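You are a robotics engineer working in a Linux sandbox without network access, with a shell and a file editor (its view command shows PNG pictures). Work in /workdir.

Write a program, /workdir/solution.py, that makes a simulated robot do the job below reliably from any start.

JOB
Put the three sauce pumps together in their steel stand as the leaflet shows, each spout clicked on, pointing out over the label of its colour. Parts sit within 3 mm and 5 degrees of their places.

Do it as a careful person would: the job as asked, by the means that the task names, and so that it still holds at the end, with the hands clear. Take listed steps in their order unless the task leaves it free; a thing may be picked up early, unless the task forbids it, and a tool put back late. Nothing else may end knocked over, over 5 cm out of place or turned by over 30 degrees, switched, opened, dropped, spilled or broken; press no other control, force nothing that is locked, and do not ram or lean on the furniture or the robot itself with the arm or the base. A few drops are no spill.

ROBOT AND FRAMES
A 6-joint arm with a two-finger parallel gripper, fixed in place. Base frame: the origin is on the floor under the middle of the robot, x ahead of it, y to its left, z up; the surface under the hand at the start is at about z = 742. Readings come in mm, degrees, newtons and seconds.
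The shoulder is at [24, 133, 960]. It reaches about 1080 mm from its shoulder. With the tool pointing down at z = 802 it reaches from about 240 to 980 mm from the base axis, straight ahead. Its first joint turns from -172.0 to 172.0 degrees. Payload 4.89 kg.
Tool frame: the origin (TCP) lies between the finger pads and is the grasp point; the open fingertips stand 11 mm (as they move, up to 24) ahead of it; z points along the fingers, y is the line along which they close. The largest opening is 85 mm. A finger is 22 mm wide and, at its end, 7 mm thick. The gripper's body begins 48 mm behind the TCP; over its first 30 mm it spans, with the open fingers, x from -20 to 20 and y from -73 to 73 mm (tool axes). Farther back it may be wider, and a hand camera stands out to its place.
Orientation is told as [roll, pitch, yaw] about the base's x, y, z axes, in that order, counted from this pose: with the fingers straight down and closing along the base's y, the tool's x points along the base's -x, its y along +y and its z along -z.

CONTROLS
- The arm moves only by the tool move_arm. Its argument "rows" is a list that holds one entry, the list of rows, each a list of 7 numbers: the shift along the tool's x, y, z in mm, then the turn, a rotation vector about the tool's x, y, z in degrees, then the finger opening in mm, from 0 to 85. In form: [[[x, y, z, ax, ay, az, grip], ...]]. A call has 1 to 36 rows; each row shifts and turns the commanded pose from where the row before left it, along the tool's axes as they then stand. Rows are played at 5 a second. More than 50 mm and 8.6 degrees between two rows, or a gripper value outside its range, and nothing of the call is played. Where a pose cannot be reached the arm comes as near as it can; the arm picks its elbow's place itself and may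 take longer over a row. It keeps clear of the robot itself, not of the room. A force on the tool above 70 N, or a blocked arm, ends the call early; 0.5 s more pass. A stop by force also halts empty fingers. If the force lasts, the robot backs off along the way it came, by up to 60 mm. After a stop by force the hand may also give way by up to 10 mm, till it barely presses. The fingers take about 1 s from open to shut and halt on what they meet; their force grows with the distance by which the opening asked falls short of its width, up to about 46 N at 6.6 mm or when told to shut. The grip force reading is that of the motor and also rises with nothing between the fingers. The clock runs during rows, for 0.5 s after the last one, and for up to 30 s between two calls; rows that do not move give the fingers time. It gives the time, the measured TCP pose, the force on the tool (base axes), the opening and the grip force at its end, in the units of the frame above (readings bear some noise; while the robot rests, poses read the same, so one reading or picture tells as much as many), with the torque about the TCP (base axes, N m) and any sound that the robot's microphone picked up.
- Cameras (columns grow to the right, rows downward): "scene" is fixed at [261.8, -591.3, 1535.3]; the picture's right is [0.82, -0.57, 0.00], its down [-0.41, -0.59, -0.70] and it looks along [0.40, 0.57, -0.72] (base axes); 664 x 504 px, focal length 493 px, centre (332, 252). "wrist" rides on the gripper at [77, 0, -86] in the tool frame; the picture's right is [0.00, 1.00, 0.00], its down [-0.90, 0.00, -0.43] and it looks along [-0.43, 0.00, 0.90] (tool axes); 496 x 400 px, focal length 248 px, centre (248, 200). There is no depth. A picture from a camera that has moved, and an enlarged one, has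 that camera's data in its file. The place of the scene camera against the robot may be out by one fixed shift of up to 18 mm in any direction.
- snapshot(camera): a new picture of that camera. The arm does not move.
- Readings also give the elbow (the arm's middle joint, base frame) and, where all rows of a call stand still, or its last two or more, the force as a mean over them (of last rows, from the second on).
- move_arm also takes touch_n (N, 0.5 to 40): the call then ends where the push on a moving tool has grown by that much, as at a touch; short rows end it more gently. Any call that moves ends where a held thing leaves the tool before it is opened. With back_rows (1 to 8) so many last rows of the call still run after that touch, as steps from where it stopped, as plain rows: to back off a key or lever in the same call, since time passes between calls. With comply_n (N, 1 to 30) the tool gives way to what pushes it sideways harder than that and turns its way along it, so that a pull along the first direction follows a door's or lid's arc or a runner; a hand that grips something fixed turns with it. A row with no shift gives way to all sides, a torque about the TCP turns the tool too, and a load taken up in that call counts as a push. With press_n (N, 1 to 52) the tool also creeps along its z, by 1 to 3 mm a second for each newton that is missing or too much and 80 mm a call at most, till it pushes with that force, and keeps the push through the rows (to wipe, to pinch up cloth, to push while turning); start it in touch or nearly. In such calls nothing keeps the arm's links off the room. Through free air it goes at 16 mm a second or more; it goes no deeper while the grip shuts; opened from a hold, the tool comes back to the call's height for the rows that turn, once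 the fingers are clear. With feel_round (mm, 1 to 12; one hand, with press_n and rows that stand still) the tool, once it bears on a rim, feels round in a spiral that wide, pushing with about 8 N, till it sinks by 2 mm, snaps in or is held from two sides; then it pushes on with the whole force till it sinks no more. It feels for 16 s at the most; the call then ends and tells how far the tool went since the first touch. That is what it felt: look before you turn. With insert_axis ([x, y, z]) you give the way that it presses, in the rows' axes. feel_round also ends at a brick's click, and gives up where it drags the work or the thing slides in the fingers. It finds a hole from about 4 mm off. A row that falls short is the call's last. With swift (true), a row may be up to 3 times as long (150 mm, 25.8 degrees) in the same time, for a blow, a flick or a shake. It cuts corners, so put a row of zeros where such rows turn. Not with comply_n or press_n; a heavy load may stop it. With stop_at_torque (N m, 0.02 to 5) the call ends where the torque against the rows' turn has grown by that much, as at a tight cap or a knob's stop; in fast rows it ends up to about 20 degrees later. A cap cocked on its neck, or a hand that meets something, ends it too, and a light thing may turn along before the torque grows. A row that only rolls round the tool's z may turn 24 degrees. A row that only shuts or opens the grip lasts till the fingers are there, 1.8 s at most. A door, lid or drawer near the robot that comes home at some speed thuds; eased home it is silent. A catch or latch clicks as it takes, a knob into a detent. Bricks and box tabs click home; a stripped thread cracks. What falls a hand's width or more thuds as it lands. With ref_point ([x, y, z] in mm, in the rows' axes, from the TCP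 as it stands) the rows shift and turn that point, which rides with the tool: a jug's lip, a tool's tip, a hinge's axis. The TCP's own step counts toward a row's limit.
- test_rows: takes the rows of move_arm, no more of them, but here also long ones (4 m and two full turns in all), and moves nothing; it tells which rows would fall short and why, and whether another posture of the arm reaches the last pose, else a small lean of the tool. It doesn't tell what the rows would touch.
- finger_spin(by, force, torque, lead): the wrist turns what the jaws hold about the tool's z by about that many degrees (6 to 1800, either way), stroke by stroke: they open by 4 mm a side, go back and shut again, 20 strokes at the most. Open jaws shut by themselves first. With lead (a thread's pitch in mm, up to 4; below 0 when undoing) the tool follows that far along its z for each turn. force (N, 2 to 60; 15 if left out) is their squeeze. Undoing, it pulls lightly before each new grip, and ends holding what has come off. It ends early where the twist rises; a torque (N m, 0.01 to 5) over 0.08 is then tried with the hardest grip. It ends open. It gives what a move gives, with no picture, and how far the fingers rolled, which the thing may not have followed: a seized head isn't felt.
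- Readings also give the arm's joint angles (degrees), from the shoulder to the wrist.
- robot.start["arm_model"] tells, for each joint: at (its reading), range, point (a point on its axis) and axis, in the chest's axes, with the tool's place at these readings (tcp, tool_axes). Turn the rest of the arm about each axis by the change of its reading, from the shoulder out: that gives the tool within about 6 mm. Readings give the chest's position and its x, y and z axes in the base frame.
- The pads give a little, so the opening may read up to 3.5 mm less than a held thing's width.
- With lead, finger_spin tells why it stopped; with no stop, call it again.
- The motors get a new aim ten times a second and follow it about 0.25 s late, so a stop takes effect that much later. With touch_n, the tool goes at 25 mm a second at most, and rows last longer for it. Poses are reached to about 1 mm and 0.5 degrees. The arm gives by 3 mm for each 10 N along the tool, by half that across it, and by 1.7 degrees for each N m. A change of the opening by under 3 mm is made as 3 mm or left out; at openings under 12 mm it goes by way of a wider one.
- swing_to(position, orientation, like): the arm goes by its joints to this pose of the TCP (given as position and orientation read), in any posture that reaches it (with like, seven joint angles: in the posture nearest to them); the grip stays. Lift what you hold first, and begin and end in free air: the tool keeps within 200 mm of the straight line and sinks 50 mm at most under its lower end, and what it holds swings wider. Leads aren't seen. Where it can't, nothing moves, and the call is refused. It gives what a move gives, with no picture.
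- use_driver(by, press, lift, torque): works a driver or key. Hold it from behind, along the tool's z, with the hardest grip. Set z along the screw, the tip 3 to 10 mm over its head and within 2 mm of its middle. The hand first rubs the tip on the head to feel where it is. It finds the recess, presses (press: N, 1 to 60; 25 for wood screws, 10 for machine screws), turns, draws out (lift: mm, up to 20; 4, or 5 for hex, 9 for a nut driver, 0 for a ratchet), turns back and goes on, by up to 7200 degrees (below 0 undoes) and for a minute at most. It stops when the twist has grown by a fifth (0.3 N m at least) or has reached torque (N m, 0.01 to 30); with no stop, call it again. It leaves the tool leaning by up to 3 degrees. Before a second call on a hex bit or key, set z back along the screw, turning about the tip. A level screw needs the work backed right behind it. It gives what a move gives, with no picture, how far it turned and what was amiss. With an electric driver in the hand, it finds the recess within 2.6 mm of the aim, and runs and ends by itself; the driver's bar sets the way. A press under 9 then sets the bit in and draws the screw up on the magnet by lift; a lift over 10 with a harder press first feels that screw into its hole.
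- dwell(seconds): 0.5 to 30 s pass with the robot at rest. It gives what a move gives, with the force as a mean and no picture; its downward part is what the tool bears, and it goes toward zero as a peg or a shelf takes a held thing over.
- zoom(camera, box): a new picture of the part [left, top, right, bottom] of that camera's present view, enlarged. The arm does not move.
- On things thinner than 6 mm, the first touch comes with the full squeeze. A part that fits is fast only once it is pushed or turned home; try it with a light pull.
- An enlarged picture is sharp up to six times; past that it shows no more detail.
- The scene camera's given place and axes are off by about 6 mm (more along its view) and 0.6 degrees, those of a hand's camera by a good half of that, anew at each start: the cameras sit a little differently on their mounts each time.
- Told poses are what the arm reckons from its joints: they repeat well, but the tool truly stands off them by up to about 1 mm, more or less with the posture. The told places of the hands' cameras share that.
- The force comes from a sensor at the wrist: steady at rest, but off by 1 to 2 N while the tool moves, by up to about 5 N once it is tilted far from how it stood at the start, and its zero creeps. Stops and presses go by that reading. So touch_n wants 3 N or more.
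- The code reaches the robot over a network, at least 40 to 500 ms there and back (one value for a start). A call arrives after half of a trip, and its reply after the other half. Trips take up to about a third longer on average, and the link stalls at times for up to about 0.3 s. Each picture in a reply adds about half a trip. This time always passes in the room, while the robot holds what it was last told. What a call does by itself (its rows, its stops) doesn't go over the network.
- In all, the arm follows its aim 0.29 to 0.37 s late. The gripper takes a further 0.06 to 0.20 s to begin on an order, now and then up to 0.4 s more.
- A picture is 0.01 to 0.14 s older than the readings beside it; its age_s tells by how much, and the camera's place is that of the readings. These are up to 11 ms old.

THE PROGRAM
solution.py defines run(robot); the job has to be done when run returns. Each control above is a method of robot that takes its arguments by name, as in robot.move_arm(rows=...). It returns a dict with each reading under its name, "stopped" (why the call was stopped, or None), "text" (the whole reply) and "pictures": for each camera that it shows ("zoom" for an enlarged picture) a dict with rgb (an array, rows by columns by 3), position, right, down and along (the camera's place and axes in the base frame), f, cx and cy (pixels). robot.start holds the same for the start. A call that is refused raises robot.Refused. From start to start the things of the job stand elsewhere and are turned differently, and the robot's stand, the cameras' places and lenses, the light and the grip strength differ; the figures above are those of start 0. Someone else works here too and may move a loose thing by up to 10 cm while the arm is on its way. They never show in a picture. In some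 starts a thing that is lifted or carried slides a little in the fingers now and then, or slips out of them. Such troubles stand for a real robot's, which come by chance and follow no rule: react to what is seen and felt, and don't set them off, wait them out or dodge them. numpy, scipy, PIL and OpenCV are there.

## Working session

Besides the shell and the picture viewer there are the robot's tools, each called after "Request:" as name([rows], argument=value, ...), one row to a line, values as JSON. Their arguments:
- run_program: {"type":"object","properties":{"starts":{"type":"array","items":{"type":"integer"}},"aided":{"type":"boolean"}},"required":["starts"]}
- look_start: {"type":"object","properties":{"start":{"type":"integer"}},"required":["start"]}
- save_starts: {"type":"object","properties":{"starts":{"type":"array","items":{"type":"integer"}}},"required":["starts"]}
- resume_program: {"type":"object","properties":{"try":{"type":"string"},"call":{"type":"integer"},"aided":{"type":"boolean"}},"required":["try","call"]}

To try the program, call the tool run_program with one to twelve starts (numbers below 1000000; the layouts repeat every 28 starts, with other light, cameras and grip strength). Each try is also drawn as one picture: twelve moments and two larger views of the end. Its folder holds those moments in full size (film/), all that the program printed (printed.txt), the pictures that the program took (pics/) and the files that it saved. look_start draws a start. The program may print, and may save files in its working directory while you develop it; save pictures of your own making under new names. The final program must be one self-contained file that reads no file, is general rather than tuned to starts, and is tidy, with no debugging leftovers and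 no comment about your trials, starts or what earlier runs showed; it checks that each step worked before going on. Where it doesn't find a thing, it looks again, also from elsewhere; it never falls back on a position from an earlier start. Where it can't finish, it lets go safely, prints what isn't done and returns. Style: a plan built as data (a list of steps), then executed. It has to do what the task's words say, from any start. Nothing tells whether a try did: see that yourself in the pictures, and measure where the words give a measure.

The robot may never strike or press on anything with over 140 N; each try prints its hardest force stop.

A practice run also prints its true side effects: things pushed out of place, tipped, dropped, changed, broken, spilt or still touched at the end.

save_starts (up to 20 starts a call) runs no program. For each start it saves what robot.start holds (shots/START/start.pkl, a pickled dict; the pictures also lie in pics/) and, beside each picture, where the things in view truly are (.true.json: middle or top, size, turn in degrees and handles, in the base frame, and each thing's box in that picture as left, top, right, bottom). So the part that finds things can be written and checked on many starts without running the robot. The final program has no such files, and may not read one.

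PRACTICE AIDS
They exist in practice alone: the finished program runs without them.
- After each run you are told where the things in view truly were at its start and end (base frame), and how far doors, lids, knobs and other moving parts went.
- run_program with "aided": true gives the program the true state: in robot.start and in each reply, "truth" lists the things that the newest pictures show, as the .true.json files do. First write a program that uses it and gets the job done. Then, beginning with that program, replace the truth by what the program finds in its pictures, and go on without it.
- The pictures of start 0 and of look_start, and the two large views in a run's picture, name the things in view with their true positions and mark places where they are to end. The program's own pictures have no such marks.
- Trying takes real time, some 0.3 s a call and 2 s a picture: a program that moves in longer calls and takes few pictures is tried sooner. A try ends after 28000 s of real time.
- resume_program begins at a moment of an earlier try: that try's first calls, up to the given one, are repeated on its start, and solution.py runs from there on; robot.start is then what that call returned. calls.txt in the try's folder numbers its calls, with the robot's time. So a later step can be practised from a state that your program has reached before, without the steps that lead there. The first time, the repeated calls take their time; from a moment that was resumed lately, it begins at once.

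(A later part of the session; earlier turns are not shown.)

```bash
cd /workdir; cat src/d_arm.py src/e_bench.py
```

```text
# ---------------------------------------------------------------- the arm

DOWN = pose(pitch=180)
CAMERA = pose(77, 0, -86) @ pose(pitch=-25.5) @ pose(yaw=90)
SHOULDER = np.array([60.0, 0.0, 960.0])
UPPER_ARM, FOREARM, SIDESTEP, WRIST, FLANGE = 425.0, 392.0, 134.0, 100.0, 242.0
ROOMY = 20.0
GIVE = 0.3


@dataclass
class Posture:
    bearing: float
    roll: float
    span: float
    links: np.ndarray


def posture(T):
    """How the arm stands for a tool pose, or None where it can't."""
    centre = T[:3, 3] - FLANGE * T[:3, 2]
    radius = norm((centre - SHOULDER)[:2])
    if radius < 225 or T[2, 2] > -0.3:
        return None
    bearing = heading(centre - SHOULDER) - np.degrees(np.arcsin(SIDESTEP / radius))
    left = pose(yaw=bearing)[:3, 1]
    outward = unit(np.cross(T[:3, 2], left))
    wrist = centre - WRIST * outward - SIDESTEP * left
    span, roll = norm(wrist - SHOULDER), heading([-outward @ T[:3, 0], outward @ T[:3, 1]])
    if not 150 < span < UPPER_ARM + FOREARM - 6 or abs(roll) > 168:
        return None
    ahead = (wrist - SHOULDER) / span
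    along = (span ** 2 + UPPER_ARM ** 2 - FOREARM ** 2) / (2 * span)
    elbow = SHOULDER + along * ahead + np.sqrt(UPPER_ARM ** 2 - along ** 2) * np.cross(ahead, left)
    corner = wrist + SIDESTEP * left
    links = np.vstack([np.linspace(elbow, wrist, 6), wrist - 20 * left, (wrist + corner) / 2, corner, centre])
    return Posture(bearing, roll, span, links)


def clearance(movers, obstacles, limit=ROOMY):
    """The least distance between two groups of bodies, up to limit."""
    for (a, Ta), (b, Tb) in itertools.product(movers, obstacles):
        relative = inv(Tb) @ Ta
        if b.nearest(apply(relative, [a.centre]), a.radius + limit) < a.radius + limit:
            limit = b.nearest(apply(relative, a.hull), limit)
            limit = a.nearest(apply(inv(relative), b.hull), limit)
    return limit


def room_for(T, opening, obstacles, load=None):
    """The clearance of arm, hand and load at a tool pose; below 0 where the arm can't be."""
    arm = posture(T)
    if arm is None:
        return -100.0
    movers = [(hand_shape(opening), T)] + ([(load[0], T @ load[1])] if load else [])
    least = min(shape.nearest(apply(inv(at), arm.links), 65 + ROOMY) for shape, at in obstacles) - 65
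    return clearance(movers, obstacles, least)


def between(A, B, step, turn=8.0):
    """Poses along the straight way from A to B, turning the way round that the wrist allows."""
    yaw_a, yaw_b = heading(A[:, 1]), heading(B[:, 1])
    a, b = posture(A), posture(B)
    expected = (b.bearing - b.roll) - (a.bearing - a.roll) if a and b else 0.0
    swing = expected + wrap(yaw_b - yaw_a - expected)
    lean = untwist(inv(A) @ pose(yaw=-swing) @ B)[3:]
    n = int(max(norm(B[:3, 3] - A[:3, 3]) / step, (abs(swing) + norm(lean)) / turn)) + 1
    poses = []
    for s in np.arange(1, n + 1) / n:
        poses.append(pose(yaw=s * swing) @ A @ twist(np.r_[0, 0, 0, s * lean]))
        poses[-1][:3, 3] = (1 - s) * A[:3, 3] + s * B[:3, 3]
    return poses


def overhead(T, z, inward):
    """T lifted to the height z, and drawn toward the base by inward or as far as reach demands."""
    toward = unit((SHOULDER - T[:3, 3]) * [1, 1, 0])
    for d in range(inward, inward + 300, 15):
        lifted = pose(*(d * toward + (z - T[2, 3]) * UP)) @ T
        if posture(lifted):
            break
    return lifted


def route(start, goal, opening, obstacles, load=None):
    """Waypoints of a clear way to goal, or None."""
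    @lru_cache(maxsize=None)
    def room(key):
        return room_for(np.frombuffer(key).reshape(4, 4), opening, obstacles, load)

    def clear(A, B, need):
        return all(room(T.tobytes()) >= need for T in between(A, B, 15.0 if need < ROOMY - 2 else 30.0))

    at_start, at_goal = room(start.tobytes()) - 1, room(goal.tobytes()) - 1
    if at_goal < 0:
        return None
    far = norm(goal[:3, 3] - start[:3, 3]) > 60
    if clear(start, goal, max(min(at_start, at_goal), (ROOMY - 1) * far)):
        return [goal]
    for rise, inward in sorted(itertools.product(range(0, 330, 30), (0, 70, 160)), key=sum):
        z = max(start[2, 3], goal[2, 3]) + rise
        a, b = overhead(start, z, inward), overhead(goal, z, inward)
        if (min(room(a.tobytes()), room(b.tobytes())) >= ROOMY - 1 and clear(a, b, ROOMY - 1)
                and clear(start, a, min(at_start, 4)) and clear(b, goal, min(at_goal, 4))):
            return [a, b, goal]
    return None


def looking_at(point, distance, yaw, slant):
    """The tool pose from which the wrist camera looks at a point, slant degrees off the plumb."""
    return pose(*point, yaw=yaw) @ pose(pitch=-slant) @ DOWN @ pose(z=-distance, yaw=90) @ inv(CAMERA)


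class Arm:
    """The robot's controls, by poses. held is the part in the fingers, hold how it lies there."""

    def __init__(self, robot):
        self.robot, self.grip, self.heard = robot, 85, ""
        self.mount, self.white = pose(), 1.0
        self.held, self.hold, self.tare = None, None, 0.0
        self.note(robot.start)

    @property
    def in_hand(self):
        return self.T @ self.hold.H

    @property
    def push(self):
        """How hard the hand presses down."""
        return self.force[2] - self.tare

    def call(self, control, **arguments):
        try:
            return getattr(self.robot, control)(**arguments)
        except self.robot.Refused as refusal:
            raise Trouble(f"{control} was refused: {refusal}") from refusal

    def note(self, reply):
        self.T = pose(*reply["position"], *reply["orientation"]) @ DOWN
        self.opening, self.force = reply["opening"], np.array(reply["ft_force"])
        self.stopped = reply["stopped"]
        self.heard += "".join(line for line in reply["text"].splitlines() if line.startswith("heard"))

    def play(self, rows, **options):
        for first in range(0, len(rows), 36):
            before = self.T
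            batch = [[*map(float, row), float(self.grip)] for row in rows[first:first + 36]]
            self.note(self.call("move_arm", rows=[batch], **options))
            if self.held:
                self.check_hold(before)
            if self.stopped:
                return False
        return True

    def check_hold(self, before):
        """Where the held part has gone, note it as lost under the last stretch of the way."""
        shut = self.hold.grip.width > 6 and self.opening < self.grip + 1.5
        if shut or "left the tool" in (self.stopped or ""):
            back = (before - self.T)[:2, 3]
            x, y = self.in_hand[:2, 3] + back * min(0.5, 100 / (norm(back) + 1))
            part, self.held = self.held, None
            part.T, part.lost = raised(part.kind.resting(part.kind.rests[0], 0, x, y), TABLE_Z), True
            raise Trouble(f"the {part.name} slipped out of the fingers")

    def move(self, *waypoints, step=45.0, **options):
        """Go through the waypoints; tells whether the arm got there without being stopped."""
        poses = [self.T]
        for goal in waypoints:
            poses += between(poses[-1], goal, step)
        poses += [poses[-1]] * 2
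        return self.play([untwist(inv(a) @ b) for a, b in zip(poses, poses[1:])], **options)

    def ease(self):
        """Take the weight of the arm off what it presses on."""
        if self.push > 4:
            self.move(raised(self.T, GIVE * self.push))

    def fingers(self, opening):
        self.grip = int(np.clip(opening, 0, 85))
        self.play([np.zeros(6)])

    def picture(self, points=None):
        """A wrist picture; enlarged round points, if they are given."""
        if points is None:
            data = self.call("snapshot", camera="wrist")["pictures"]["wrist"]
        else:
            lens = self.robot.start["pictures"]["wrist"]
            size = np.array(lens["rgb"].shape[1::-1])
            seen = apply(inv(self.T @ CAMERA), points)
            uv = size / 2 + lens["f"] * seen[:, :2] / seen[:, 2:]
            half = size / 2 * np.clip(((np.ptp(uv, axis=0) + 24) / size).max(), 0.4, 1)
            middle = np.clip((uv.min(0) + uv.max(0)) / 2, half, size - half)
            window = [int(round(n)) for n in (*(middle - half), *(middle + half))]
            data = self.call("zoom", camera="wrist", box=window)["pictures"]["zoom"]
        return Picture(data, self.mount, self.white, (hand_shape(round(self.opening)), self.T))

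    def scene(self):
        return Picture(self.call("snapshot", camera="scene")["pictures"]["scene"])


# ---------------------------------------------------------------- the bench

TABLE = Shape([box(-1500, 1500, -1500, 1500, -50, 0, shows=False)], mesh=3000), pose(z=TABLE_Z)
CLUTTER = Shape([box(-420, 370, -560, 550, 0, 115, shows=False)], mesh=50)
FAINT, LIKELY, SURE, CERTAIN = 0.2, 0.33, 0.4, 0.55
PERCHES = (3, 14, 30, 50, 100)
DRAINED = {BARREL: -31, PLUNGER: 31}


def level(T):
    """The pose on the table under T, turned as T is."""
    return pose(*T[:2, 3], TABLE_Z, yaw=heading(T[:, 0]))


def apart(A, B, kind):
    """How far two poses of a thing differ, in mm and degrees, up to its symmetry."""
    D = inv(A) @ B
    spin = abs(wrap(heading(D[:, 0]), kind.period)) if kind.period else 0.0
    return norm(apply(D, kind.shape.centre) - kind.shape.centre), max(tilt(D), spin)


def best_first(things, merit=lambda thing: thing.score):
    return sorted(things, key=merit, reverse=True)


class Bench:
    """What stands where, and the looking that keeps it up to date."""

    def __init__(self, arm):
        self.arm, self.mat, self.fixed, self.labels = arm, None, [], []
        self.stand, self.drainer, self.bars = Thing(STAND), Thing(DRAINER), Thing(BARS)
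        self.loose = [Thing(kind, colour=colour if kind is SPOUT else "") for kind in STACK for colour in HUES]
        self.stacks = [[] for _ in BAYS]
        self.overview, self.sweeps = [], itertools.cycle([(0, 400), (45, 350), (-60, 380)])

    @property
    def things(self):
        return [self.stand, self.drainer, *self.loose, *sum(self.stacks, [])]

    def bodies(self, *without):
        """Everything that is known to stand about, but for some things and the held part."""
        return self.fixed + [t.body for t in (*self.things, self.bars)
                             if not t.missing and t not in (*without, self.arm.held)]

    def occluders(self, thing):
        """What is sure to hide a thing where it stands in front of it."""
        return self.bodies(thing, *[t for t in self.things if t.lost or t.kind is DRAINER])

    def seat(self, kind, bay):
        """The pose that a part is to have in a bay."""
        T = self.stand.T @ pose(BAYS[bay])
        for below in STACK[:STACK.index(kind) + 1]:
            T = T @ below.seat
        return T

    def seats(self, kind):
        """The seats that are ready for a part of this kind."""
        return [self.seat(kind, bay) for bay, stack in enumerate(self.stacks)
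                if kind in STACK and len(stack) == STACK.index(kind)]

    def at_seat(self, kind, T):
        """Whether a pose is in one of those seats, or caught a little above it."""
        offsets = [apply(inv(seat) @ T, kind.shape.centre) - kind.shape.centre for seat in self.seats(kind)]
        return any(norm(offset) < 25 and offset[2] > -4 for offset in offsets)

    def travel(self, goal):
        """Go to a tool pose by a clear way; tells whether there is one."""
        arm = self.arm
        load = (arm.held.kind.shape, arm.hold.H) if arm.held else None
        way = route(arm.T, goal, round(arm.opening), [TABLE, *self.bodies()], load)
        if way and not arm.move(*way):
            raise Trouble("the arm was stopped on its way")
        return bool(way)

    def view(self, point, distance, yaw=None, slants=(10, 25, 40, 55)):
        """A list with the wrist picture of a point, from the first place that the arm can get to."""
        yaw = heading(point) - 12 if yaw is None else yaw
        for farther, aside, slant in itertools.product((0, 60, 120), (0, 30, -30), slants):
            T = looking_at(point, distance + farther, yaw + aside, slant)
            if room_for(T, round(self.arm.opening), self.bodies()) >= ROOMY - 1 and self.travel(T):
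                return [self.arm.picture()]
        return []

    def views(self, point, distance):
        """Pictures from three sides in which a point shows well clear of the fingers."""
        return [picture for yaw in heading(point) + np.array([-12, 58, -82])
                for picture in self.view(point + apply(pose(yaw=yaw), [0.2 * distance, 0, 0]), distance, yaw,
                                         (30, 15, 42, 55))]

    def sweep(self):
        """Pictures of the whole bench, each time from other places."""
        shift, distance = next(self.sweeps)
        spots = [(-150, y) for y in (-300, -80, 140, 340)] + [(130, y) for y in (350, 140, -100, -330)]
        return [picture for x, y in spots
                for picture in self.view(apply(self.mat, [x + shift, y + shift, 0]), distance)]

    def find_room(self):
        """Find the mat, and with it the walls. All on the bench counts as an obstacle for now."""
        arm, pictures = self.arm, [self.arm.scene()]
        for turn in (-30, 60, -30):
            self.mat = find_mat(pictures)
            if self.mat is not None:
                self.fixed = [(ROOM, self.mat), *[(LEAFLET.shape, self.mat @ pose(174, y)) for y in (-160, 100)],
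                              (CLUTTER, self.mat)]
                return
            arm.move(pose(z=30, yaw=turn) @ arm.T, touch_n=10)
            pictures += [arm.scene(), arm.picture()]
        raise Trouble("the mat isn't to be seen")

    def find_stand(self):
        """Find the stand and read its labels; the wrist camera is calibrated on it."""
        self.stand.lost, self.overview = True, self.sweep()
        mat = find_mat(self.overview)
        self.mat = self.mat if mat is None else level(mat)
        self.put(self.bars, self.mat)
        self.fixed = [(ROOM, self.mat), (LEAFLET.shape, find_leaflet(self.overview, self.mat)), (CLUTTER, self.mat)]
        self.discover([STAND], self.overview, least=FAINT)
        if self.stand.lost:
            raise Trouble("the stand isn't to be seen")
        close = []
        for turn, slants in ((90, (38, 28)), (180, (12, 25)), (270, (38, 28)), (0, (12, 25))):
            close += self.view(self.stand.centre, 290, heading(self.stand.T[:, 0]) + turn, slants)
        mount, T, score = calibrate(close, self.stand.T)
        dbg("   stand", round(self.stand.score, 2), round(score, 2), len(close), np.round(untwist(mount), 1))
        if len(close) < 2 or score < 0.58:
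            raise Trouble("the stand isn't to be made out")
        self.arm.white = white_point(self.overview)
        self.overview += close
        for picture in self.overview:
            picture.T, picture.white = picture.told @ mount, self.arm.white
        labels = read_labels(self.overview, T)
        if not labels:
            raise Trouble("the labels can't be read")
        self.arm.mount, (self.stand.T, self.labels) = mount, labels

    def find_parts(self):
        """Find the loose parts; from then on the arm may come down among them."""
        for again in (False, True, True):
            if any(t.lost for t in self.things):
                pictures = self.sweep() if again else self.overview
                self.discover([DRAINER], pictures)
                self.discover(STACK, pictures)
                dbg("   parts", [(t.name, round(float(t.score), 2)) for t in self.things])
        self.fixed = self.fixed[:2]

    def examine(self, thing, T, pictures, askew=False, fitter=fit):
        """A thing of this one's kind as it fits the pictures near the pose T."""
        others = self.occluders(thing)
        frame = pose(*apply(T, thing.kind.shape.centre * [1, 1, askew or tilt(T) > 45]))
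        slack = [4, 4, 6, 8, 8, 8] if askew else [4, 4, 0.15, 0.5, 0.5, 6]
        T, score = fitter(thing.kind.shape, T, pictures, slack, others, frame,
                          reach=(4, 3, 2, 1.2, 0.8) if self.labels else (6, 4, 3))
        return Thing(thing.kind, T, score, painted(thing.kind, T, pictures, others), askew=askew)

    def vacant(self, kind, T, askew=False):
        """Whether such a thing can be there, on this bench and in no other thing's place."""
        centre = apply(T, kind.shape.centre)
        there = apply(inv(self.mat), centre)[:2]
        things = [t for t in self.things if not t.lost and kind is not STAND] + [self.bars] * (not askew)
        return ((there > BENCH_LOW) & (there < BENCH_HIGH)).all() and all(
            shape.gap(apply(inv(at), [centre]))[0] > 4 for shape, at in self.fixed[:2] + [t.body for t in things])

    def credible(self, kind, T, askew):
        """Whether a pose is on a vacant place and, if it is askew, borne by some other thing."""
        bearers = [t.body for t in (*self.things, self.bars) if not t.lost]
        return (self.vacant(kind, T, askew) and clearance([(kind.shape, T)], [TABLE, *self.fixed[:2]], 0) > -10
                and (not askew or clearance([(kind.shape, raised(T, -6))], bearers, 6) < 6))

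    def area(self, near, reach):
        """The middle and the half sizes of the table round a point, or of the whole bench."""
        if near is None:
            return self.mat @ pose(*(BENCH_LOW + BENCH_HIGH) / 2), (BENCH_HIGH - BENCH_LOW) / 2
        return pose(*near[:2], TABLE_Z), (reach, reach)

    def guesses(self, kind, rest, pictures, near, reach, height=None, earlier=()):
        """Likely poses of a thing that rests so on the table; or, askew, so much above it."""
        area, size = self.area(near, reach)
        cell = 4.0 if kind is STAND else 2.0 if height is None else 3.0
        spots = itertools.islice(spot(kind, rest, pictures, raised(area, height or 0), size, cell, earlier), 150)
        for T in itertools.islice((T for T in spots if self.credible(kind, T, height is not None)
                                   and painted(kind, T, pictures) is not None), 6):
            yield T
            if rest.period == 360 and kind is not SPOUT and height is None:
                yield nudged(T, pose(*apply(T, kind.shape.centre)), [0, 0, 0, 0, 0, 180])

    def flat_fits(self, thing, rests, pictures, near, reach, earlier=()):
        """Fits of a thing in the drainer or on the table; those that lie on their side get a second look."""
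        kind = thing.kind
        starts = [T for rest in rests for before in ([(), earlier] if earlier else [()])
                  for T in self.guesses(kind, rest, pictures, near, reach, earlier=before)]
        if kind in DRAINED and not self.drainer.lost:
            holes = [self.drainer.T @ pose(DRAINED[kind], y, 4) for y in (-62, 0, 62)]
            starts += [T for T in holes if self.vacant(kind, T)]
        found = [self.examine(thing, T, pictures) for T in starts]
        lying = best_first(t for t in found if abs(tilt(t.T) - 90) < 45 and t.score > FAINT / 2)
        return found + [self.examine(thing, t.T, pictures, fitter=best_fit) for t in lying[:4]]

    def discover(self, kinds, pictures, near=None, least=LIKELY):
        """Look in pictures for lost things of these kinds that rest as usual, near a point or anywhere."""
        lost = [t for t in self.things if t.lost and t.kind in kinds]
        found = [new for kind, thing in {t.kind: t for t in lost}.items()
                 for new in self.flat_fits(thing, [r for r in kind.rests if r.usual], pictures, near, 140)]
        for new in best_first(found):
            like = [t for t in lost if t.lost and t.kind is new.kind and t.colour == new.colour]
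            if like and new.score > least and self.vacant(new.kind, new.T):
                thing = min(like, key=lambda t: 1e3 if t.T is None else norm(t.centre - new.centre))
                self.put(thing, new.T)
                thing.score, thing.askew = new.score, False

    def sightings(self, thing, pictures, near, reach, hint):
        """Fits of a thing that may lie as hint does or anyhow, also on top of others; the best first."""
        def sift(fits):
            kept = [t for t in fits if t.colour == thing.colour and t.score > FAINT / 2
                    and (near is None or abs(t.centre - near)[:2].max() < reach + 30)
                    and (self.credible(kind, t.T, t.askew) or self.at_seat(kind, t.T))]
            for t in kept:
                t.score *= min(1, sum(p.share(*t.body, self.occluders(thing)) for p in pictures))
            return kept

        kind, rests = thing.kind, [rest for rest in thing.kind.rests if not rest.tips]
        found = sift(self.flat_fits(thing, rests, pictures, near, reach, self.overview))
        if hint.T is not None:
            found += sift([self.examine(thing, hint.T, pictures, hint.askew, best_fit)])
        if kind in STACK and not any(thing.merit(t) > CERTAIN for t in found):
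            ways = [*itertools.product(rests, PERCHES), *itertools.product(leanings(kind), [0])]
            starts = [T for rest, height in ways
                      for T in self.guesses(kind, rest, pictures, near, reach, height, self.overview)]
            found += sift(self.examine(thing, T, pictures, True) for T in starts + self.seats(kind))
            found += sift(self.examine(thing, t.T, pictures, True, best_fit) for t in best_first(found)[:3])
        return best_first(found, thing.merit)

    def search(self, thing, pictures, near=None):
        """Look in pictures for a lost thing that may lie anyhow; the likeliest places are checked from close by."""
        checked, found = [], []
        for guess in self.sightings(thing, pictures, near, 220, thing):
            if len(checked) == 3 or any(thing.merit(t) > SURE + 0.1 for t in found):
                break
            if guess.score > FAINT and all(norm(guess.centre - c) > 50 for c in checked):
                checked.append(guess.centre)
                close = self.views(guess.centre, 130 + 1.5 * thing.kind.shape.radius)
                found += self.sightings(thing, close, guess.centre, 40, guess)[:1] if close else []
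                dbg("SEARCH", thing.name, np.round(guess.centre), round(guess.score, 2), *[(np.round(new.centre), round(tilt(new.T)), round(float(new.score), 2), new.askew) for new in found[-1:]])
        for new in best_first(found, thing.merit)[:1]:
            if thing.merit(new) > LIKELY:
                self.put(thing, new.T)
                thing.askew = new.askew
                thing.sighted += [new.T] if thing in self.loose else []

    def put(self, thing, T):
        """Note a thing's new pose; what is in the stand goes along with it."""
        if thing is self.stand and self.labels:
            T = min(T, T @ pose(yaw=180), key=lambda A: -A[:, 0] @ thing.T[:, 0])
            for part in sum(self.stacks, []):
                part.T = T @ inv(thing.T) @ part.T
        thing.T, thing.lost, thing.missing = T, False, False

    def doubt(self, support):
        """Note that the stand, or a part in it, isn't where it was; such a part counts as loose again."""
        self.stand.lost = True
        for stack in self.stacks:
            while support in stack:
                part = stack.pop()
                part.lost, part.suspect = True, False
                self.loose.append(part)
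                for below in stack[-1:]:
                    below.suspect = True

    def refresh(self, picture, *without):
        """Check the things that a picture shows well; gives those that are gone from it."""
        gone = []
        for thing in [self.stand, self.drainer, *self.loose]:
            if thing.lost or thing in without or norm(thing.centre - picture.T[:3, 3]) > 380:
                continue
            if picture.share(*thing.body, self.occluders(thing)) > 0.7:
                new = self.examine(thing, thing.T, [picture], thing.askew)
                if new.score < FAINT:
                    new = self.examine(thing, thing.T, [picture], thing.askew, best_fit)
                if new.score < FAINT:
                    dbg("GONE", thing.name, round(new.score, 2))
                    thing.lost = True
                    gone.append(thing)
                elif new.score > SURE and (thing is not self.stand or apart(thing.T, new.T, STAND)[0] > 2):
                    self.put(thing, new.T)
        return gone

    def find_near(self, thing, pictures=()):
        """Look for a lost thing round its last place: in the pictures at hand, then from three sides."""
        near = np.r_[thing.centre[:2], TABLE_Z + 30]
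        if pictures:
            self.discover([thing.kind], pictures, near, SURE)
        if thing.lost:
            pictures = self.views(near, 340)
            if pictures:
                self.search(thing, pictures, near)

    def find(self, thing):
        """Look for a lost thing round its last place, and then all over the bench."""
        if thing.T is not None:
            self.find_near(thing)
        for _ in range(2):
            if thing.lost:
                self.search(thing, self.sweep())
        if thing.lost:
            thing.missing = thing in self.loose
            raise Trouble(f"a {thing.name} isn't to be seen")
```

```bash
cd /workdir; cat src/f_grips.py src/h_plan.py
```

```text
# ---------------------------------------------------------------- choosing grips

STAND_OFF, LIFT, HOVER = 70.0, 35.0, 22.0
REGRIP = 500.0


@dataclass(eq=False)
class Hold:
    """How a part lies in the fingers: H is its pose in the tool's frame."""
    H: np.ndarray
    grip: Grip
    cost: float

    @property
    def open(self):
        return round(self.grip.width + 14)


@dataclass(eq=False)
class Place:
    """Where a part lies or is to be put, the thing that bears it, how deep it goes in, and whether it tips there."""
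    T: np.ndarray
    support: Thing = None
    entry: float = 0.0
    cost: float = 0.0
    tips: bool = False


@lru_cache(maxsize=None)
def holds(kind):
    """The ways of holding a part, up to its symmetry."""
    found = []
    for grip in kind.grips:
        tip = fingertip(grip.width)
        for turn, lean in itertools.product(grip.turns, grip.leans):
            tool = grip.at @ pose(yaw=turn) @ pose(pitch=-lean) @ DOWN @ pose(z=grip.depth - tip)
            tool = raised(tool, max(0, grip.floor - apply(tool, [[11, 0, tip], [-11, 0, tip]])[:, 2].min()))
            hold = Hold(inv(tool), grip, grip.cost + grip.seats * abs(lean) * (0.6 if lean > 0 else 0.9))
            if clearance([(hand_shape(hold.open), tool)], [(kind.walls or kind.shape, pose())]) > 0.5:
                found.append(hold)
    return found


def alike(kind, T):
    """The poses in which a part lies just as at T."""
    return [T @ pose(yaw=yaw) for yaw in range(0, 360, int(kind.period) or 15)]


def turned_like(kind, T, model):
    """The pose in which a part lies just as at T, turned as nearly as can be like model."""
    spin = heading((inv(T) @ model)[:, 0])
    return T @ pose(yaw=spin - (wrap(spin, kind.period) if kind.period else 0))


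def strain(tool):
    """How awkward a tool pose is for the arm."""
    arm = posture(tool)
    if arm is None or abs(arm.roll) > 162:
        return np.inf
    return 0.08 * abs(arm.roll) + max(0, arm.span - 785) + 0.3 * tilt(tool @ DOWN) + 100 * abs(tool[2, 1])


def access(tool, opening, rise, obstacles, beneath):
    """The cost of taking the hand to a tool pose, and from there back or up by rise."""
    poses = [tool, tool @ pose(z=-STAND_OFF), tool @ pose(z=-STAND_OFF / 2), raised(tool, rise)]
    cost, room = max(map(strain, poses)), ROOMY
    if cost == np.inf or clearance([(hand_shape(opening), tool)], beneath) < 1:
        return np.inf
    for T in poses:
        room = min(room, room_for(T, opening, obstacles))
        if room < 2:
            return np.inf
    return cost + 0.25 * (ROOMY - room) ** 2


def cheapest(options, rough, exact):
    """The least exact cost and its option, trying the options in the order of a lower bound."""
    best, choice = np.inf, None
    for bound, option in sorted(((rough(o), o) for o in options), key=lambda pair: pair[0]):
        if bound >= best - 3:
            break
        cost = exact(option)
        if cost < best:
            best, choice = cost, option
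    return best, choice


class Transfer:
    """The ways of taking a part from where it lies to a goal, if need be without some of its neighbours."""

    def __init__(self, bench, part, goal, without=()):
        self.bench, self.part, self.kind, self.goal = bench, part, part.kind, goal
        seated = norm((part.T - goal.T)[:2, 3]) < 25
        self.here = Place(part.T, goal.support, goal.entry) if seated else Place(part.T)
        self.amid = [*without, bench.bars] if clearance([part.body], [bench.bars.body]) < -3 else [*without]

    def cost(self, place, hold, T):
        """The cost of having the hand on the part while that has the pose T at a place."""
        beneath = [TABLE] + ([place.support.body] if place.support else [])
        obstacles = self.bench.bodies(self.part, place.support, *self.amid * (place is self.here))
        return access(T @ inv(hold.H), hold.open, max(LIFT, place.entry + HOVER), obstacles, beneath)

    def at(self, place, hold):
        """The least cost of having the hand on the part at a place, and the part's pose then."""
        return cheapest(alike(self.kind, place.T), lambda T: strain(T @ inv(hold.H)),
                        lambda T: self.cost(place, hold, T))

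    def direct(self):
        """The cost and the hold of the best single move to the goal."""
        def rough(hold):
            return hold.cost + sum(min(strain(T @ inv(hold.H)) for T in alike(self.kind, place.T))
                                   for place in (self.here, self.goal))

        def exact(hold):
            taking = self.at(self.here, hold)[0]
            return taking if taking == np.inf else hold.cost + taking + self.at(self.goal, hold)[0]

        return cheapest([hold for hold in holds(self.kind) if hold.grip.seats], rough, exact)

    def stopovers(self):
        """For each of a few free spots on the table, the ways in which the part can be set down there."""
        points = apply(self.bench.mat, list(itertools.product(range(-330, 121, 30), range(-350, 421, 35), [8])))
        room = np.min([shape.gap(apply(inv(T), points)) for shape, T in self.bench.bodies(self.part)], axis=0)
        reach = norm((points - SHOULDER)[:, :2], axis=1)
        rank = 4 * np.minimum(room, 150) - 2 * np.maximum(abs(reach - 560) - 120, 0)
        rank -= 0.2 * norm(points - self.part.centre, axis=1)
        spots = []
        for k in np.argsort(-rank):
            if room[k] > self.kind.shape.radius + 10 and all(norm(points[k] - p) > 80 for p in spots):
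                spots.append(points[k])
        return [[Place(raised(self.kind.resting(rest, yaw, x, y), TABLE_Z), cost=REGRIP + rest.cost, tips=rest.tips)
                 for rest in self.kind.rests if rest.cost < np.inf for yaw in range(0, int(rest.period) or 1, 30)]
                for x, y, _ in spots[:4]]

    def first_move(self):
        """The hold and the place of the next move: to the goal, or to where the part can be regripped."""
        hold = self.direct()[1]
        if hold:
            return hold, self.goal
        options = holds(self.kind)
        gripping = np.array([hold.cost for hold in options])
        taking = gripping + [self.at(self.here, hold)[0] for hold in options]
        seating = np.array([self.at(self.goal, hold)[0] if hold.grip.seats else np.inf for hold in options])
        for stops in self.stopovers() if taking.min() < np.inf else ():
            there = np.array([[np.inf if stop.tips and hold.grip.seats else self.at(stop, hold)[0]
                               for hold in options] for stop in stops])
            onward, tips = seating, [stop.tips for stop in stops]
            for _ in range(3):
                from_stop = np.where(tips, REGRIP, (there + gripping + onward).min(1)) + [stop.cost for stop in stops]
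                onward = np.minimum(seating, (there + from_stop[:, None]).min(0))
            total = taking + there + from_stop[:, None]
            if total.min() < np.inf:
                s, h = np.unravel_index(np.argmin(total), total.shape)
                return options[h], stops[s]
        return None, None

    def taking(self, T):
        """The least cost of gripping the part, if it lay at T."""
        return cheapest(holds(self.kind), lambda h: h.cost, lambda h: h.cost + self.at(Place(T), h)[0])[0]


# ---------------------------------------------------------------- dragging

KERB = Shape([Solid(165, 390, 15, -50, 50)], spacing=500, mesh=500)


def top_of(part, point):
    """The part's highest point within 60 mm above a point."""
    plumb = point + np.arange(60, 0, -0.5)[:, None] * UP
    return plumb[np.argmax(part.kind.shape.gap(apply(inv(part.T), plumb)) < 0.2)]


def pressing_holds(part):
    """Ways of dragging a low part under the shut fingertips: the opening, the tool's pose, and no sense of turning."""
    top = top_of(part, apply(part.T, part.kind.shape.solids[0].corners.mean(0)))
    for yaw, lean in itertools.product(ALL_ROUND, (0, *both_ways(15, 30, 45))):
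        tool = pose(*top, yaw=yaw) @ pose(pitch=-lean) @ DOWN @ pose(-11 * np.sign(lean), 0, -fingertip(0))
        if clearance([(hand_shape(0), raised(tool, 5))], [part.body]) > 2:
            yield 0, tool, 0


def turning_holds(part):
    """Ways of dragging a fallen pot: the opening, the tool's pose, and the sense in which that turns it.

    One fingertip presses on its top near a corner; the other reaches down beside it and pushes it round.
    """
    shape, ahead = part.kind.shape, heading(part.T[:, np.argmin(abs(part.T[2, :3]))])
    for side, sense, lean in itertools.product((0, 90, 180, 270), SIDES, (0, *both_ways(18, 34))):
        frame = pose(*part.centre, yaw=ahead + side)
        depth, width, _ = apply(inv(frame) @ part.T, shape.corners).max(0)
        top = top_of(part, apply(frame, [depth - 19, sense * (22 - width), 0]))
        opening = round(1.5 * width - 10)
        slope = sense * np.degrees(np.arcsin(17 / opening))
        fingertip_corner = pose(11 * np.sign(lean), -sense * opening / 2, fingertip(opening))
        for skew in range(12, 50, 4):
            tool = (pose(*top, yaw=ahead + side - sense * skew) @ pose(roll=-slope) @ pose(pitch=-lean) @ DOWN
                    @ inv(fingertip_corner))
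            if clearance([(hand_shape(opening), raised(tool, 5))], [part.body]) > 3:
                yield opening, tool, sense
                break


def plan_drag(bench, part):
    """The drag that does most to make a part grippable, or None.

    Gives the opening, the tool's poses on the way, and the pose that the part is to have then.
    """
    transfer, shape, bodies = Transfer(bench, part, Place(part.T)), part.kind.shape, bench.bodies(part)
    fallen_pot = part.kind is POT and tilt(part.T) > 45
    if not fallen_pot and part.kind not in (LID, SPOUT):
        return None
    fences = [(body, min(room - 1.5, 3)) for body in [*bodies, (KERB, bench.mat)]
              if (room := clearance([part.body], [body])) > -6 or body[0] is not KERB]

    def way_to_go(T):
        centre = apply(T, shape.centre)
        return (abs(wrap(heading(T[:, 2]) - heading(SHOULDER - centre))) + 0.2 * abs(norm(centre - SHOULDER) - 600)
                - 0.5 * clearance([(shape, T)], bodies, 60))

    @lru_cache(maxsize=None)
    def way(x, y, turn):
        """The motions that shift the part by x, y and then turn it, or None where something is in the way."""
        if turn:
            before = way(x, y, turn - np.sign(turn) * 15)
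            motions = [pose(*part.centre + [x, y, 0], yaw=turn) @ pose(*-part.centre)]
        else:
            before, motions = [], [pose(*shift) for shift in np.linspace(0, [x, y], int(np.hypot(x, y) / 20) + 2)[1:]]
        clear = before is not None and all(clearance([(shape, M @ part.T)], [body], 4) > least
                                           for M in motions for body, least in fences)
        return before + motions if clear else None

    def cost(move):
        T = way(*move)[-1] @ part.T
        left, effort = way_to_go(T), 0.1 * np.hypot(*move[:2]) + 0.2 * abs(move[2])
        return effort + min(transfer.taking(T), REGRIP + 3 * left if left < way_to_go(part.T) - 10 else np.inf)

    shifts, turns = (0, *both_ways(20, 45, 80, 125)), range(-120, 121, 30) if fallen_pot else [0]
    costs = {move: cost(move) for move in itertools.product(shifts, shifts, turns) if way(*move)}
    starts = sorted((h for h in (turning_holds if fallen_pot else pressing_holds)(part)
                     if access(h[1], h[0], LIFT, bodies, [TABLE]) < np.inf), key=lambda h: strain(h[1]))
    for move in sorted((m for m in costs if costs[m] < np.inf), key=costs.get):
        for opening, tool, sense in starts:
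            poses = [tool] + [M @ tool for M in way(*move)]
            if (sense * move[2] >= 0 and max(map(strain, poses)) < np.inf
                    and access(poses[-1], opening, LIFT, bodies, [TABLE]) < np.inf
                    and all(room_for(T, opening, bodies) > 2 for T in poses)):
                return opening, poses, way(*move)[-1] @ part.T
    return None


# ---------------------------------------------------------------- the plan

@dataclass
class Step:
    """What is to be done, and the action that does it and checks it.

    Stages are taken in their order; the order within a stage is free.
    """
    stage: str
    what: str
    action: Callable
    arguments: tuple = ()


def make_plan(worker):
    bench, bays = worker.bench, range(len(BAYS))
    return [Step("room", "find the bench", bench.find_room),
            Step("stand", "find the stand and read its labels", bench.find_stand),
            Step("parts", "find the parts", bench.find_parts),
            *(Step(kind.name, f"fit the {kind.name} of pump {bay + 1}", worker.fit_part, (kind, bay))
              for kind in STACK for bay in bays),
            *(Step("check", f"look over pump {bay + 1}", worker.fit_part, (SPOUT, bay)) for bay in bays)]


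def carry_out(step, worker):
    """Try a step a few times, each time from an empty hand; tells whether it got done."""
    for _ in range(3):
        try:
            step.action(*step.arguments)
            return True
        except Trouble as trouble:
            print(f"Trouble ({step.what}): {trouble}.")
            worker.recover()
    return False


def execute(plan, worker):
    """Work through a plan, coming back once to what failed in a stage; gives the steps left undone."""
    left = list(plan)
    for _, stage in itertools.groupby(plan, key=lambda step: step.stage):
        steps = list(stage)
        for step in steps * 2:
            if step in left and carry_out(step, worker):
                left.remove(step)
        if any(step in left for step in steps):
            break
    return left


def run(robot):
    worker = Worker(robot)
    left = execute(make_plan(worker), worker)
    left += execute([Step("end", "take the hand away", worker.withdraw)], worker)
    print("Not done: " + "; ".join(step.what for step in left) + "." if left else "All three pumps are together.")
```

```bash
cd /workdir; cat src/g_work.py; cat wrap.py t33.py t35.py
```

```text
# ---------------------------------------------------------------- handling parts

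JIGGLES = ((0, -1, 8), (1, 0, -8), (0, 1, 15), (-1, 0, -15), (0, -1.5, 22), (0, 1.5, -22))


class Worker:
    """Takes parts to their places, and sees that they sit there."""

    def __init__(self, robot):
        self.arm = Arm(robot)
        self.bench = Bench(self.arm)
        self.chosen = {}

    def place_of(self, kind, bay):
        bench = self.bench
        return Place(bench.seat(kind, bay), [bench.stand, *bench.stacks[bay]][STACK.index(kind)], kind.entry)

    def choose(self, kind, bay):
        """The part that was begun with for this bay, else the one that is easiest to take there."""
        bench = self.bench
        if (kind, bay) not in self.chosen:
            parts = [t for t in bench.loose if t.kind is kind and t.colour in ("", bench.labels[bay])
                     and t not in self.chosen.values()]
            goal = self.place_of(kind, bay)
            self.chosen[kind, bay] = min(parts, key=lambda t: (t.lost, t.lost or Transfer(bench, t, goal).direct()[0]))
        if self.chosen[kind, bay].lost:
            bench.find(self.chosen[kind, bay])
        return self.chosen[kind, bay]

    def approach(self, part, goal):
        """Bring the open hand over a part that is seen to be there; gives the hold and the next place."""
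        arm, bench = self.arm, self.bench
        for attempt in range(5):
            transfer = Transfer(bench, part, goal())
            hold, place = transfer.first_move()
            if hold is None:
                raise Stuck(f"there is no way to grip the {part.name}")
            part.T = before = transfer.at(transfer.here, hold)[1]
            arm.grip = hold.open
            if not bench.travel(part.T @ inv(hold.H) @ pose(z=-STAND_OFF)):
                raise Trouble(f"there is no way to the {part.name}")
            picture = arm.picture()
            gone = bench.refresh(picture, part)
            new = bench.examine(part, part.T, [picture], part.askew, best_fit)
            dbg("   look", part.name, round(new.score, 2), np.round(untwist(inv(part.T) @ new.T), 1))
            if new.score > LIKELY and new.colour not in (None, part.colour):
                for spout in bench.loose:
                    spout.lost |= spout.colour in (new.colour, part.colour)
            elif new.score > LIKELY:
                part.T = turned_like(part.kind, new.T, before)
            else:
                dbg("MOVED", part.name, round(new.score, 2))
                part.lost = True
                gone.append(part)
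            for thing in gone:
                bench.find_near(thing, [] if attempt else [picture])
            if part.lost:
                bench.find(part)
            elif not gone and max(apart(before, part.T, part.kind)) < 6:
                if transfer.cost(transfer.here, hold, part.T) < np.inf:
                    return hold, place
        raise Trouble(f"the {part.name} doesn't stay where it is seen")

    def drag(self, part, opening, poses, goal):
        """Drag a part over the table under a fingertip, and find it again."""
        arm = self.arm
        arm.grip = opening
        if not self.bench.travel(poses[0] @ pose(z=-STAND_OFF)):
            raise Trouble(f"there is no way to the {part.name}")
        part.lost = True
        arm.move(raised(poses[0], 10), step=10, touch_n=6)
        arm.move(raised(poses[0], -6), step=3, touch_n=4)
        height = (arm.T - poses[0])[2, 3]
        if abs(height) < 5 and arm.move(*[raised(T, height - 5) for T in poses], step=10, touch_n=20):
            part.T = goal
        dbg("DRAGGED", round(height, 1), np.round(apply(goal, part.kind.shape.centre)), round(heading(goal[:, 2])), arm.force, arm.stopped)
        arm.move(raised(arm.T, 12), step=6)
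        arm.move(arm.T @ pose(z=-STAND_OFF), step=15)
        self.bench.find(part)

    def free(self, part):
        """Make a part grippable: drag it to a better place, or else set aside a neighbour that is in the way."""
        bench = self.bench
        dragging = plan_drag(bench, part)
        if dragging:
            return self.drag(part, *dragging)
        gaps = {t: clearance([t.body], [part.body], 200) for t in bench.loose if t is not part and not t.missing}
        near = sorted((t for t in gaps if gaps[t] < 200), key=gaps.get)
        for count, thing in enumerate(near, 1):
            if Transfer(bench, part, Place(part.T), near[:count]).taking(part.T) == np.inf:
                continue
            if thing.lost:
                return bench.find(thing)
            for places in Transfer(bench, thing, Place(thing.T)).stopovers()[:1]:
                with contextlib.suppress(Stuck):
                    dbg("ASIDE", thing.name)
                    return self.set_down(self.pick_up(thing, lambda: places[0]))
        part.lost = True
        raise Trouble(f"the {part.name} can't be got at")

    def grip(self, part, hold):
        """Put the fingers round a part, see that it is still there, and close them."""
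        arm = self.arm
        tool = part.T @ inv(hold.H)
        arm.move(tool @ pose(z=-STAND_OFF + 5))
        if not arm.move(tool, step=10, touch_n=6):
            part.lost = True
            raise Trouble(f"the fingers met something at the {part.name}")
        seen = self.bench.examine(part, part.T, [arm.picture()], part.askew)
        dbg("   round", round(seen.score, 2), np.round(untwist(inv(part.T) @ seen.T), 1), end="")
        if seen.score < FAINT or max(apart(part.T, seen.T, part.kind)) > 5:
            part.lost = True
            raise Trouble(f"the {part.name} isn't between the fingers")
        arm.tare = arm.force[2]
        arm.fingers(hold.grip.width - part.kind.squeeze)
        dbg("   grip", arm.opening, np.round(untwist(inv(tool) @ arm.T), 1), arm.force)
        if not -3.6 < arm.opening - hold.grip.width < 2.5:
            part.lost = True
            raise Trouble(f"the fingers didn't close on the {part.name}")
        arm.held, arm.hold, part.sighted = part, Hold(inv(arm.T) @ part.T, hold.grip, hold.cost), []

    def pick_up(self, part, goal):
        """Lift a part that is bound for the place goal(); gives the place where it is to go first.

        A barrel that has shifted along with its lid first draws that back over the pot.
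        """
        hold, place = self.approach(part, goal)
        dbg("  ", part.name, np.round(part.centre), "lean", round(tilt(part.T @ inv(hold.H) @ DOWN)))
        self.grip(part, hold)
        if part.kind is BARREL and place.support and self.bench.at_seat(BARREL, part.T):
            seat = turned_like(BARREL, place.T, part.T)
            self.move_part(raised(seat, (part.T - seat)[2, 3] + 3), step=4, touch_n=15)
        if not self.arm.move(raised(self.arm.T, LIFT), step=8, touch_n=15):
            raise Trouble(f"the {part.name} is caught")
        return place

    def release(self):
        arm = self.arm
        arm.held.T, arm.held.askew, arm.held = arm.in_hand, False, None
        arm.fingers(arm.hold.open)
        arm.move(arm.T @ pose(z=-STAND_OFF), step=15)

    def close_up(self, *points):
        return self.arm.picture(np.vstack([apply(self.arm.in_hand, self.arm.held.kind.shape.corners), *points]))

    def measure_hold(self, picture):
        """Find in a picture how the held part lies in the fingers."""
        arm, part = self.arm, self.arm.held
        pads = arm.T @ pose(z=fingertip(arm.opening) - arm.hold.grip.depth)
        T, score = best_fit(part.kind.shape, arm.in_hand, [picture], [3, 1, 3, 1, 3, 4], self.bench.bodies(), pads)
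        dbg("SLID " + part.name if abs(change := untwist(inv(pads) @ T @ inv(arm.in_hand) @ pads)).max() > 2.8 else "   hand", round(score, 2), np.round(change, 1))
        if score < LIKELY:
            raise Trouble(f"the {part.name} isn't to be made out in the fingers")
        arm.hold.H = inv(arm.T) @ T

    def measure_seat(self, picture, bay):
        """Fit the stand and the part that is to bear the held one; gives the pose of its seat."""
        arm, bench, kind = self.arm, self.bench, self.arm.held.kind
        support = self.place_of(kind, bay).support
        for thing in dict.fromkeys([bench.stand, support]):
            others = [(kind.shape, arm.in_hand), *bench.bodies(thing)]
            T, score = fit(thing.kind.shape, thing.T, [picture], [2, 2, 0.02, 0.01, 0.01, 0.3], others,
                           reach=(2.5, 1.8, 1.2, 0.7, 0.5))
            dbg("   support", thing.name, round(score, 2), np.round(untwist(inv(thing.T) @ T), 1)[[0, 1, 5]], end=";")
            if score < (CERTAIN if thing.suspect else FAINT) and picture.share(*thing.body, others) > 0.15:
                bench.doubt(thing)
                raise Trouble(f"the {thing.name} that is to bear the {arm.held.name} has moved")
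            if score > LIKELY:
                bench.put(thing, T)
        T = self.place_of(kind, bay).T
        if support is not bench.stand:
            T[:2, 3] = (support.T @ kind.seat)[:2, 3]
        return turned_like(kind, T, arm.in_hand)

    def move_part(self, *poses, **options):
        return self.arm.move(*[T @ inv(self.arm.hold.H) for T in poses], **options)

    def carry(self, place):
        """Bring the held part over a place; gives the pose that it is to have there."""
        arm = self.arm
        _, T = Transfer(self.bench, arm.held, place).at(place, arm.hold)
        if T is None or not self.bench.travel(raised(T, place.entry + HOVER) @ inv(arm.hold.H)):
            raise Trouble(f"there is no way to the place of the {arm.held.name}")
        arm.tare = arm.force[2]
        return T

    def lower(self, force, *poses):
        """Lower the held part through poses till it meets a force."""
        self.move_part(*poses, step=4, touch_n=force)
        self.arm.ease()

    def set_down(self, place):
        T = self.carry(place)
        self.measure_hold(self.close_up())
        self.move_part(raised(T, HOVER))
        self.lower(5, raised(T, -6))
        part = self.arm.held
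        self.release()
        if place.tips:
            part.lost = True
            self.bench.find(part)

    def line_up(self, bay):
        """Bring the held part right over its seat; gives its pose there."""
        arm, kind = self.arm, self.arm.held.kind
        T = self.carry(self.place_of(kind, bay))
        for _ in range(4):
            picture = self.close_up(apply(T, mouth(45, 45, 0, kind.entry)))
            self.measure_hold(picture)
            T = self.measure_seat(picture, bay)
            hover = raised(T, kind.entry + HOVER)
            off = max(apart(hover, arm.in_hand, kind))
            dbg(" off", round(off, 1))
            if off > 10:
                T = self.carry(self.place_of(kind, bay))
                continue
            self.move_part(hover)
            if off < 3:
                return T
        raise Trouble(f"the {arm.held.name} can't be lined up")

    def insert(self, bay):
        """Put the held part into its seat, as far as the grip can push it."""
        arm, kind = self.arm, self.arm.held.kind
        home = min(4.5, 0.36 * kind.entry)
        for last in (False, False, True):
            T = self.line_up(bay)
            self.lower(8, raised(T, -5))
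            short = (arm.in_hand - T)[2, 3]
            dbg("   lower", round(short, 1), arm.force, np.round((arm.in_hand - T)[:2, 3], 1))
            if kind.push and short < kind.entry - 3:
                self.lower(30, raised(T, -9))
                short = (arm.in_hand - T)[2, 3]
                dbg("   push", round(short, 1), arm.force, arm.heard)
                if last:
                    return
            for x, y, spin in () if kind.push else JIGGLES:
                if short < home or short > kind.entry - 4:
                    break
                aside = T @ pose(x, y, yaw=spin * (kind.period == 0))
                self.move_part(raised(aside, short + 2.5))
                self.lower(8, raised(aside, short - 6), raised(T @ pose(yaw=spin * (kind.period == 0)), -5))
                short = (arm.in_hand - T)[2, 3]
                dbg("JIGGLE", kind.name, round(short, 1))
            if short < home:
                return
            dbg("SHORT", kind.name, round(short, 1))
            arm.move(raised(arm.T, kind.entry + HOVER - short), step=10)
        self.bench.doubt(self.place_of(kind, bay).support)
        raise Trouble(f"the {arm.held.name} doesn't go in")

    def centre(self, bay):
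        """Shift and turn the held part within its seat's play till it is right at its place."""
        arm, kind = self.arm, self.arm.held.kind
        for _ in range(4):
            now = arm.in_hand
            place = turned_like(kind, self.place_of(kind, bay).T, now)
            shift, spin = (place - now)[:2, 3], heading((inv(now) @ place)[:, 0])
            dbg("   centre", np.round(shift, 1), round(spin, 1), np.round(arm.force, 1), end="")
            if norm(shift) < 0.6 and abs(spin) < 1 and arm.push < 4:
                break
            self.move_part(pose(*shift, GIVE * max(arm.push - 1, 0)) @ now @ pose(yaw=spin))
        dbg()

    def put_in(self, part, bay):
        """Take a part to its seat, regripping it on the way if need be."""
        for _ in range(7):
            try:
                place = self.pick_up(part, lambda: self.place_of(part.kind, bay))
            except Stuck:
                self.free(part)
                continue
            if place.support:
                self.arm.heard = ""
                self.insert(bay)
                part.clicked = "snap" in self.arm.heard
                self.centre(bay)
                return self.release()
            dbg("STOPOVER", part.name, round(tilt(part.T)), round(tilt(place.T)))
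            self.set_down(place)
        raise Trouble(f"the {part.name} can't be gripped so that it goes in")

    def true_up(self, part, bay):
        """Grip a seated part again and centre it."""
        self.grip(part, self.approach(part, lambda: self.place_of(part.kind, bay))[0])
        try:
            self.measure_hold(self.close_up())
            self.centre(bay)
        finally:
            if self.arm.held:
                self.release()

    def press(self, part, bay):
        """Push a part home with the shut fingertips."""
        arm = self.arm
        top = apply(part.T, [0, 0, part.kind.shape.high[2]])
        home = apply(self.place_of(part.kind, bay).T, [0, 0, part.kind.shape.high[2]])
        tools = [pose(*top, yaw=yaw) @ DOWN @ pose(z=-fingertip(0)) for yaw in ALL_ROUND]
        _, tool = cheapest(tools, strain, lambda T: access(raised(T, home[2] - top[2]), 0, LIFT,
                                                           self.bench.bodies(part), [TABLE]))
        arm.fingers(0)
        if tool is None or not self.bench.travel(raised(tool, 25)):
            raise Trouble(f"there is no way to press the {part.name}")
        arm.heard, arm.tare = "", arm.force[2]
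        arm.move(raised(tool, home[2] - top[2] - 15), step=4, touch_n=8)
        dbg("   touch", np.round(untwist(inv(tool) @ arm.T), 1), arm.force, arm.heard)
        arm.play([np.zeros(6)] * 8, press_n=part.kind.push)
        dbg("   press", np.round(untwist(inv(tool) @ arm.T), 1)[:3], arm.force, arm.heard)
        arm.ease()
        part.T = raised(part.T, max(home[2] - top[2], (arm.T - tool)[2, 3]))
        part.clicked = part.clicked or "snap" in arm.heard
        arm.move(raised(arm.T, 60), step=15)

    def remedy(self, part, bay, leeway):
        """Look how a part sits; gives what has to be done about it, or None where it sits well."""
        kind, place = part.kind, self.place_of(part.kind, bay).T
        if norm((part.T - place)[:2, 3]) > 10:
            return self.put_in
        pictures, part.T = [], turned_like(kind, part.T, place)
        if norm(self.arm.T[:3, 3] - apply(place, [0, 0, kind.shape.high[2]])) < 110:
            pictures.append(self.arm.picture(apply(place, kind.shape.corners)))
        for closely in (False, True)[not pictures:]:
            if closely:
                pictures += self.bench.view(part.centre, 200, slants=(45, 30))
            starts = [part.T] + [raised(place, z) for z in np.arange(0, kind.entry + 5, 5) if closely]
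            slack, others = [2, 2, 3, 1, 1, 4], self.bench.bodies(part)
            T, _ = max((fit(kind.shape, T, pictures, slack, others) for T in starts), key=lambda f: f[1])
            T, score = best_fit(kind.shape, T, pictures, slack, others, T @ pose(z=kind.shape.centre[2]))
            T = turned_like(kind, T, place)
            x, y, z = apply(inv(place) @ T, kind.shape.centre) - kind.shape.centre
            seated = score > LIKELY and z < 2.5 and tilt(inv(place) @ T) < 2.5
            centred = np.hypot(x, y) < leeway and apart(place, T, kind)[1] < 1.6 * leeway
            dbg("   sits" if seated and centred or not closely else "NOT SITTING", part.name, round(score, 2), np.round([x, y, z], 1), np.round(untwist(inv(place) @ T)[3:], 1))
            if seated and (centred or kind is SPOUT and not part.clicked):
                break
        if score <= LIKELY:
            part.lost = True
            raise Trouble(f"the {part.name} isn't to be seen in its place")
        part.T, part.askew = (T @ pose(z=-z), False) if seated else (T, True)
        if not seated:
            return self.press if kind.push and z < kind.entry - 3 else self.put_in
        if kind is SPOUT and not part.clicked:
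            return self.press
        return None if centred else self.true_up

    def fit_part(self, kind, bay):
        """Put a part of this kind in its place in a bay, and go on till it is seen to sit well."""
        if self.bench.stand.lost:
            self.bench.find(self.bench.stand)
        for below in STACK[len(self.bench.stacks[bay]):STACK.index(kind)]:
            self.fit_part(below, bay)
        part, leeway = self.choose(kind, bay), 1.8
        for _ in range(6):
            remedy = self.remedy(part, bay, leeway)
            if remedy is None:
                if part in self.bench.loose:
                    self.bench.loose.remove(part)
                    self.bench.stacks[bay].append(part)
                return
            remedy(part, bay)
            leeway = min(leeway + 0.5 * (remedy == self.true_up), 2.8)
        raise Trouble(f"the {part.name} doesn't sit")

    def put_aside(self):
        """Set the held part down on a free spot, or else on whatever is under it."""
        arm = self.arm
        arm.held.T = arm.in_hand
        transfer = Transfer(self.bench, arm.held, Place(arm.in_hand))
        for places in transfer.stopovers():
            _, place = cheapest(places, lambda p: p.cost, lambda p: p.cost + transfer.at(p, arm.hold)[0])
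            if place and self.bench.travel(raised(transfer.at(place, arm.hold)[1], 2 * HOVER) @ inv(arm.hold.H)):
                break
        self.lower(5, raised(arm.in_hand, TABLE_Z - 20 - apply(arm.in_hand, arm.held.kind.shape.corners)[:, 2].min()))
        part = arm.held
        self.release()
        part.lost = True

    def recover(self):
        """Get the hand empty and clear."""
        arm = self.arm
        for _ in range(3):
            try:
                if arm.held:
                    self.put_aside()
                elif room_for(arm.T, round(arm.opening), [TABLE, *self.bench.bodies()]) < ROOMY - 1:
                    if arm.opening > arm.grip + 1.5:
                        arm.fingers(arm.opening + 12)
                    arm.move(arm.T @ pose(z=-STAND_OFF), step=15)
                return
            except Trouble as trouble:
                print(f"Trouble (free the hand): {trouble}.")

    def withdraw(self):
        """Take the hand up and away from the work."""
        if not any(self.bench.travel(overhead(self.arm.T, TABLE_Z + z, inward))
                   for z in (340, 300, 400) for inward in (60, 0)):
            raise Trouble("there is no way up")
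import sys; sys.path.insert(0,'/workdir')
import resource, sol, io, contextlib, traceback, json, os
import numpy as np
from rec import Recorder
import judge, inject
def run(robot):
    rec=robot=Recorder(robot); out=io.StringIO()
    robot=inject.wrap(robot)
    try:
        with contextlib.redirect_stdout(out): sol.run(robot)
    except Exception: out.write('CRASH '+traceback.format_exc()[-700:])
    finally:
        rec.save(); open('out.txt','w').write(out.getvalue())
        print('\n'.join(l[:160] for l in out.getvalue().split('\n') if l and not l.startswith(('  ','[','SLID','JIGGLE','STOPOVER','NOT SITTING')))[-700:]); print(judge.brief(rec.log),resource.getrusage(0).ru_maxrss//1024)
import sys,sol,rec,io,contextlib
out=io.StringIO()
try:
    with contextlib.redirect_stdout(out): sol.run(rec.Replay(sys.argv[1]))
except rec.End as e: print('END',e)
print('\n'.join(l[:150] for l in out.getvalue().split('\n') if l.startswith(('SEARCH','Trouble','All','Not'))))
import sys,sol,rec,pickle,numpy as np
from sol import *
r=rec.Replay(sys.argv[1]); w=Worker(r); b=w.bench
b.find_room(); print('mat0',np.round(b.mat[:3,3]),heading(b.mat[:,0]))
b.find_stand(); print('mat',np.round(b.mat[:3,3]),heading(b.mat[:,0]))
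L=b.fixed[1][1]; print('leaflet in mat',np.round((inv(b.mat)@L)[:3,3],1), np.round(apply(L,LEAFLET.shape.centre)))
for y in range(-120,61,30):
    T,s=fit(LEAFLET.shape, b.mat @ pose(174, y), b.overview[:8], [0.1, 30, 0.1, 0.01, 0.01, 0.05], reach=(16, 10, 6, 4)); print(y,round((inv(b.mat)@T)[1,3]),round(s,2),end=' | ')
T=raised(POT.resting(POT.rests[0],-92,896,265),TABLE_Z); c=apply(T,POT.shape.centre)
print('\npot in mat',apply(inv(b.mat),c),[round(s.gap(apply(inv(at),[c]))[0]) for s,at in b.fixed[:2]],clearance([(POT.shape,T)],b.fixed[:2],50))
print(b.examine(b.loose[0],T,b.overview).score, fit(POT.shape,T,b.overview,[4,4,.15,.5,.5,6])[1])
```

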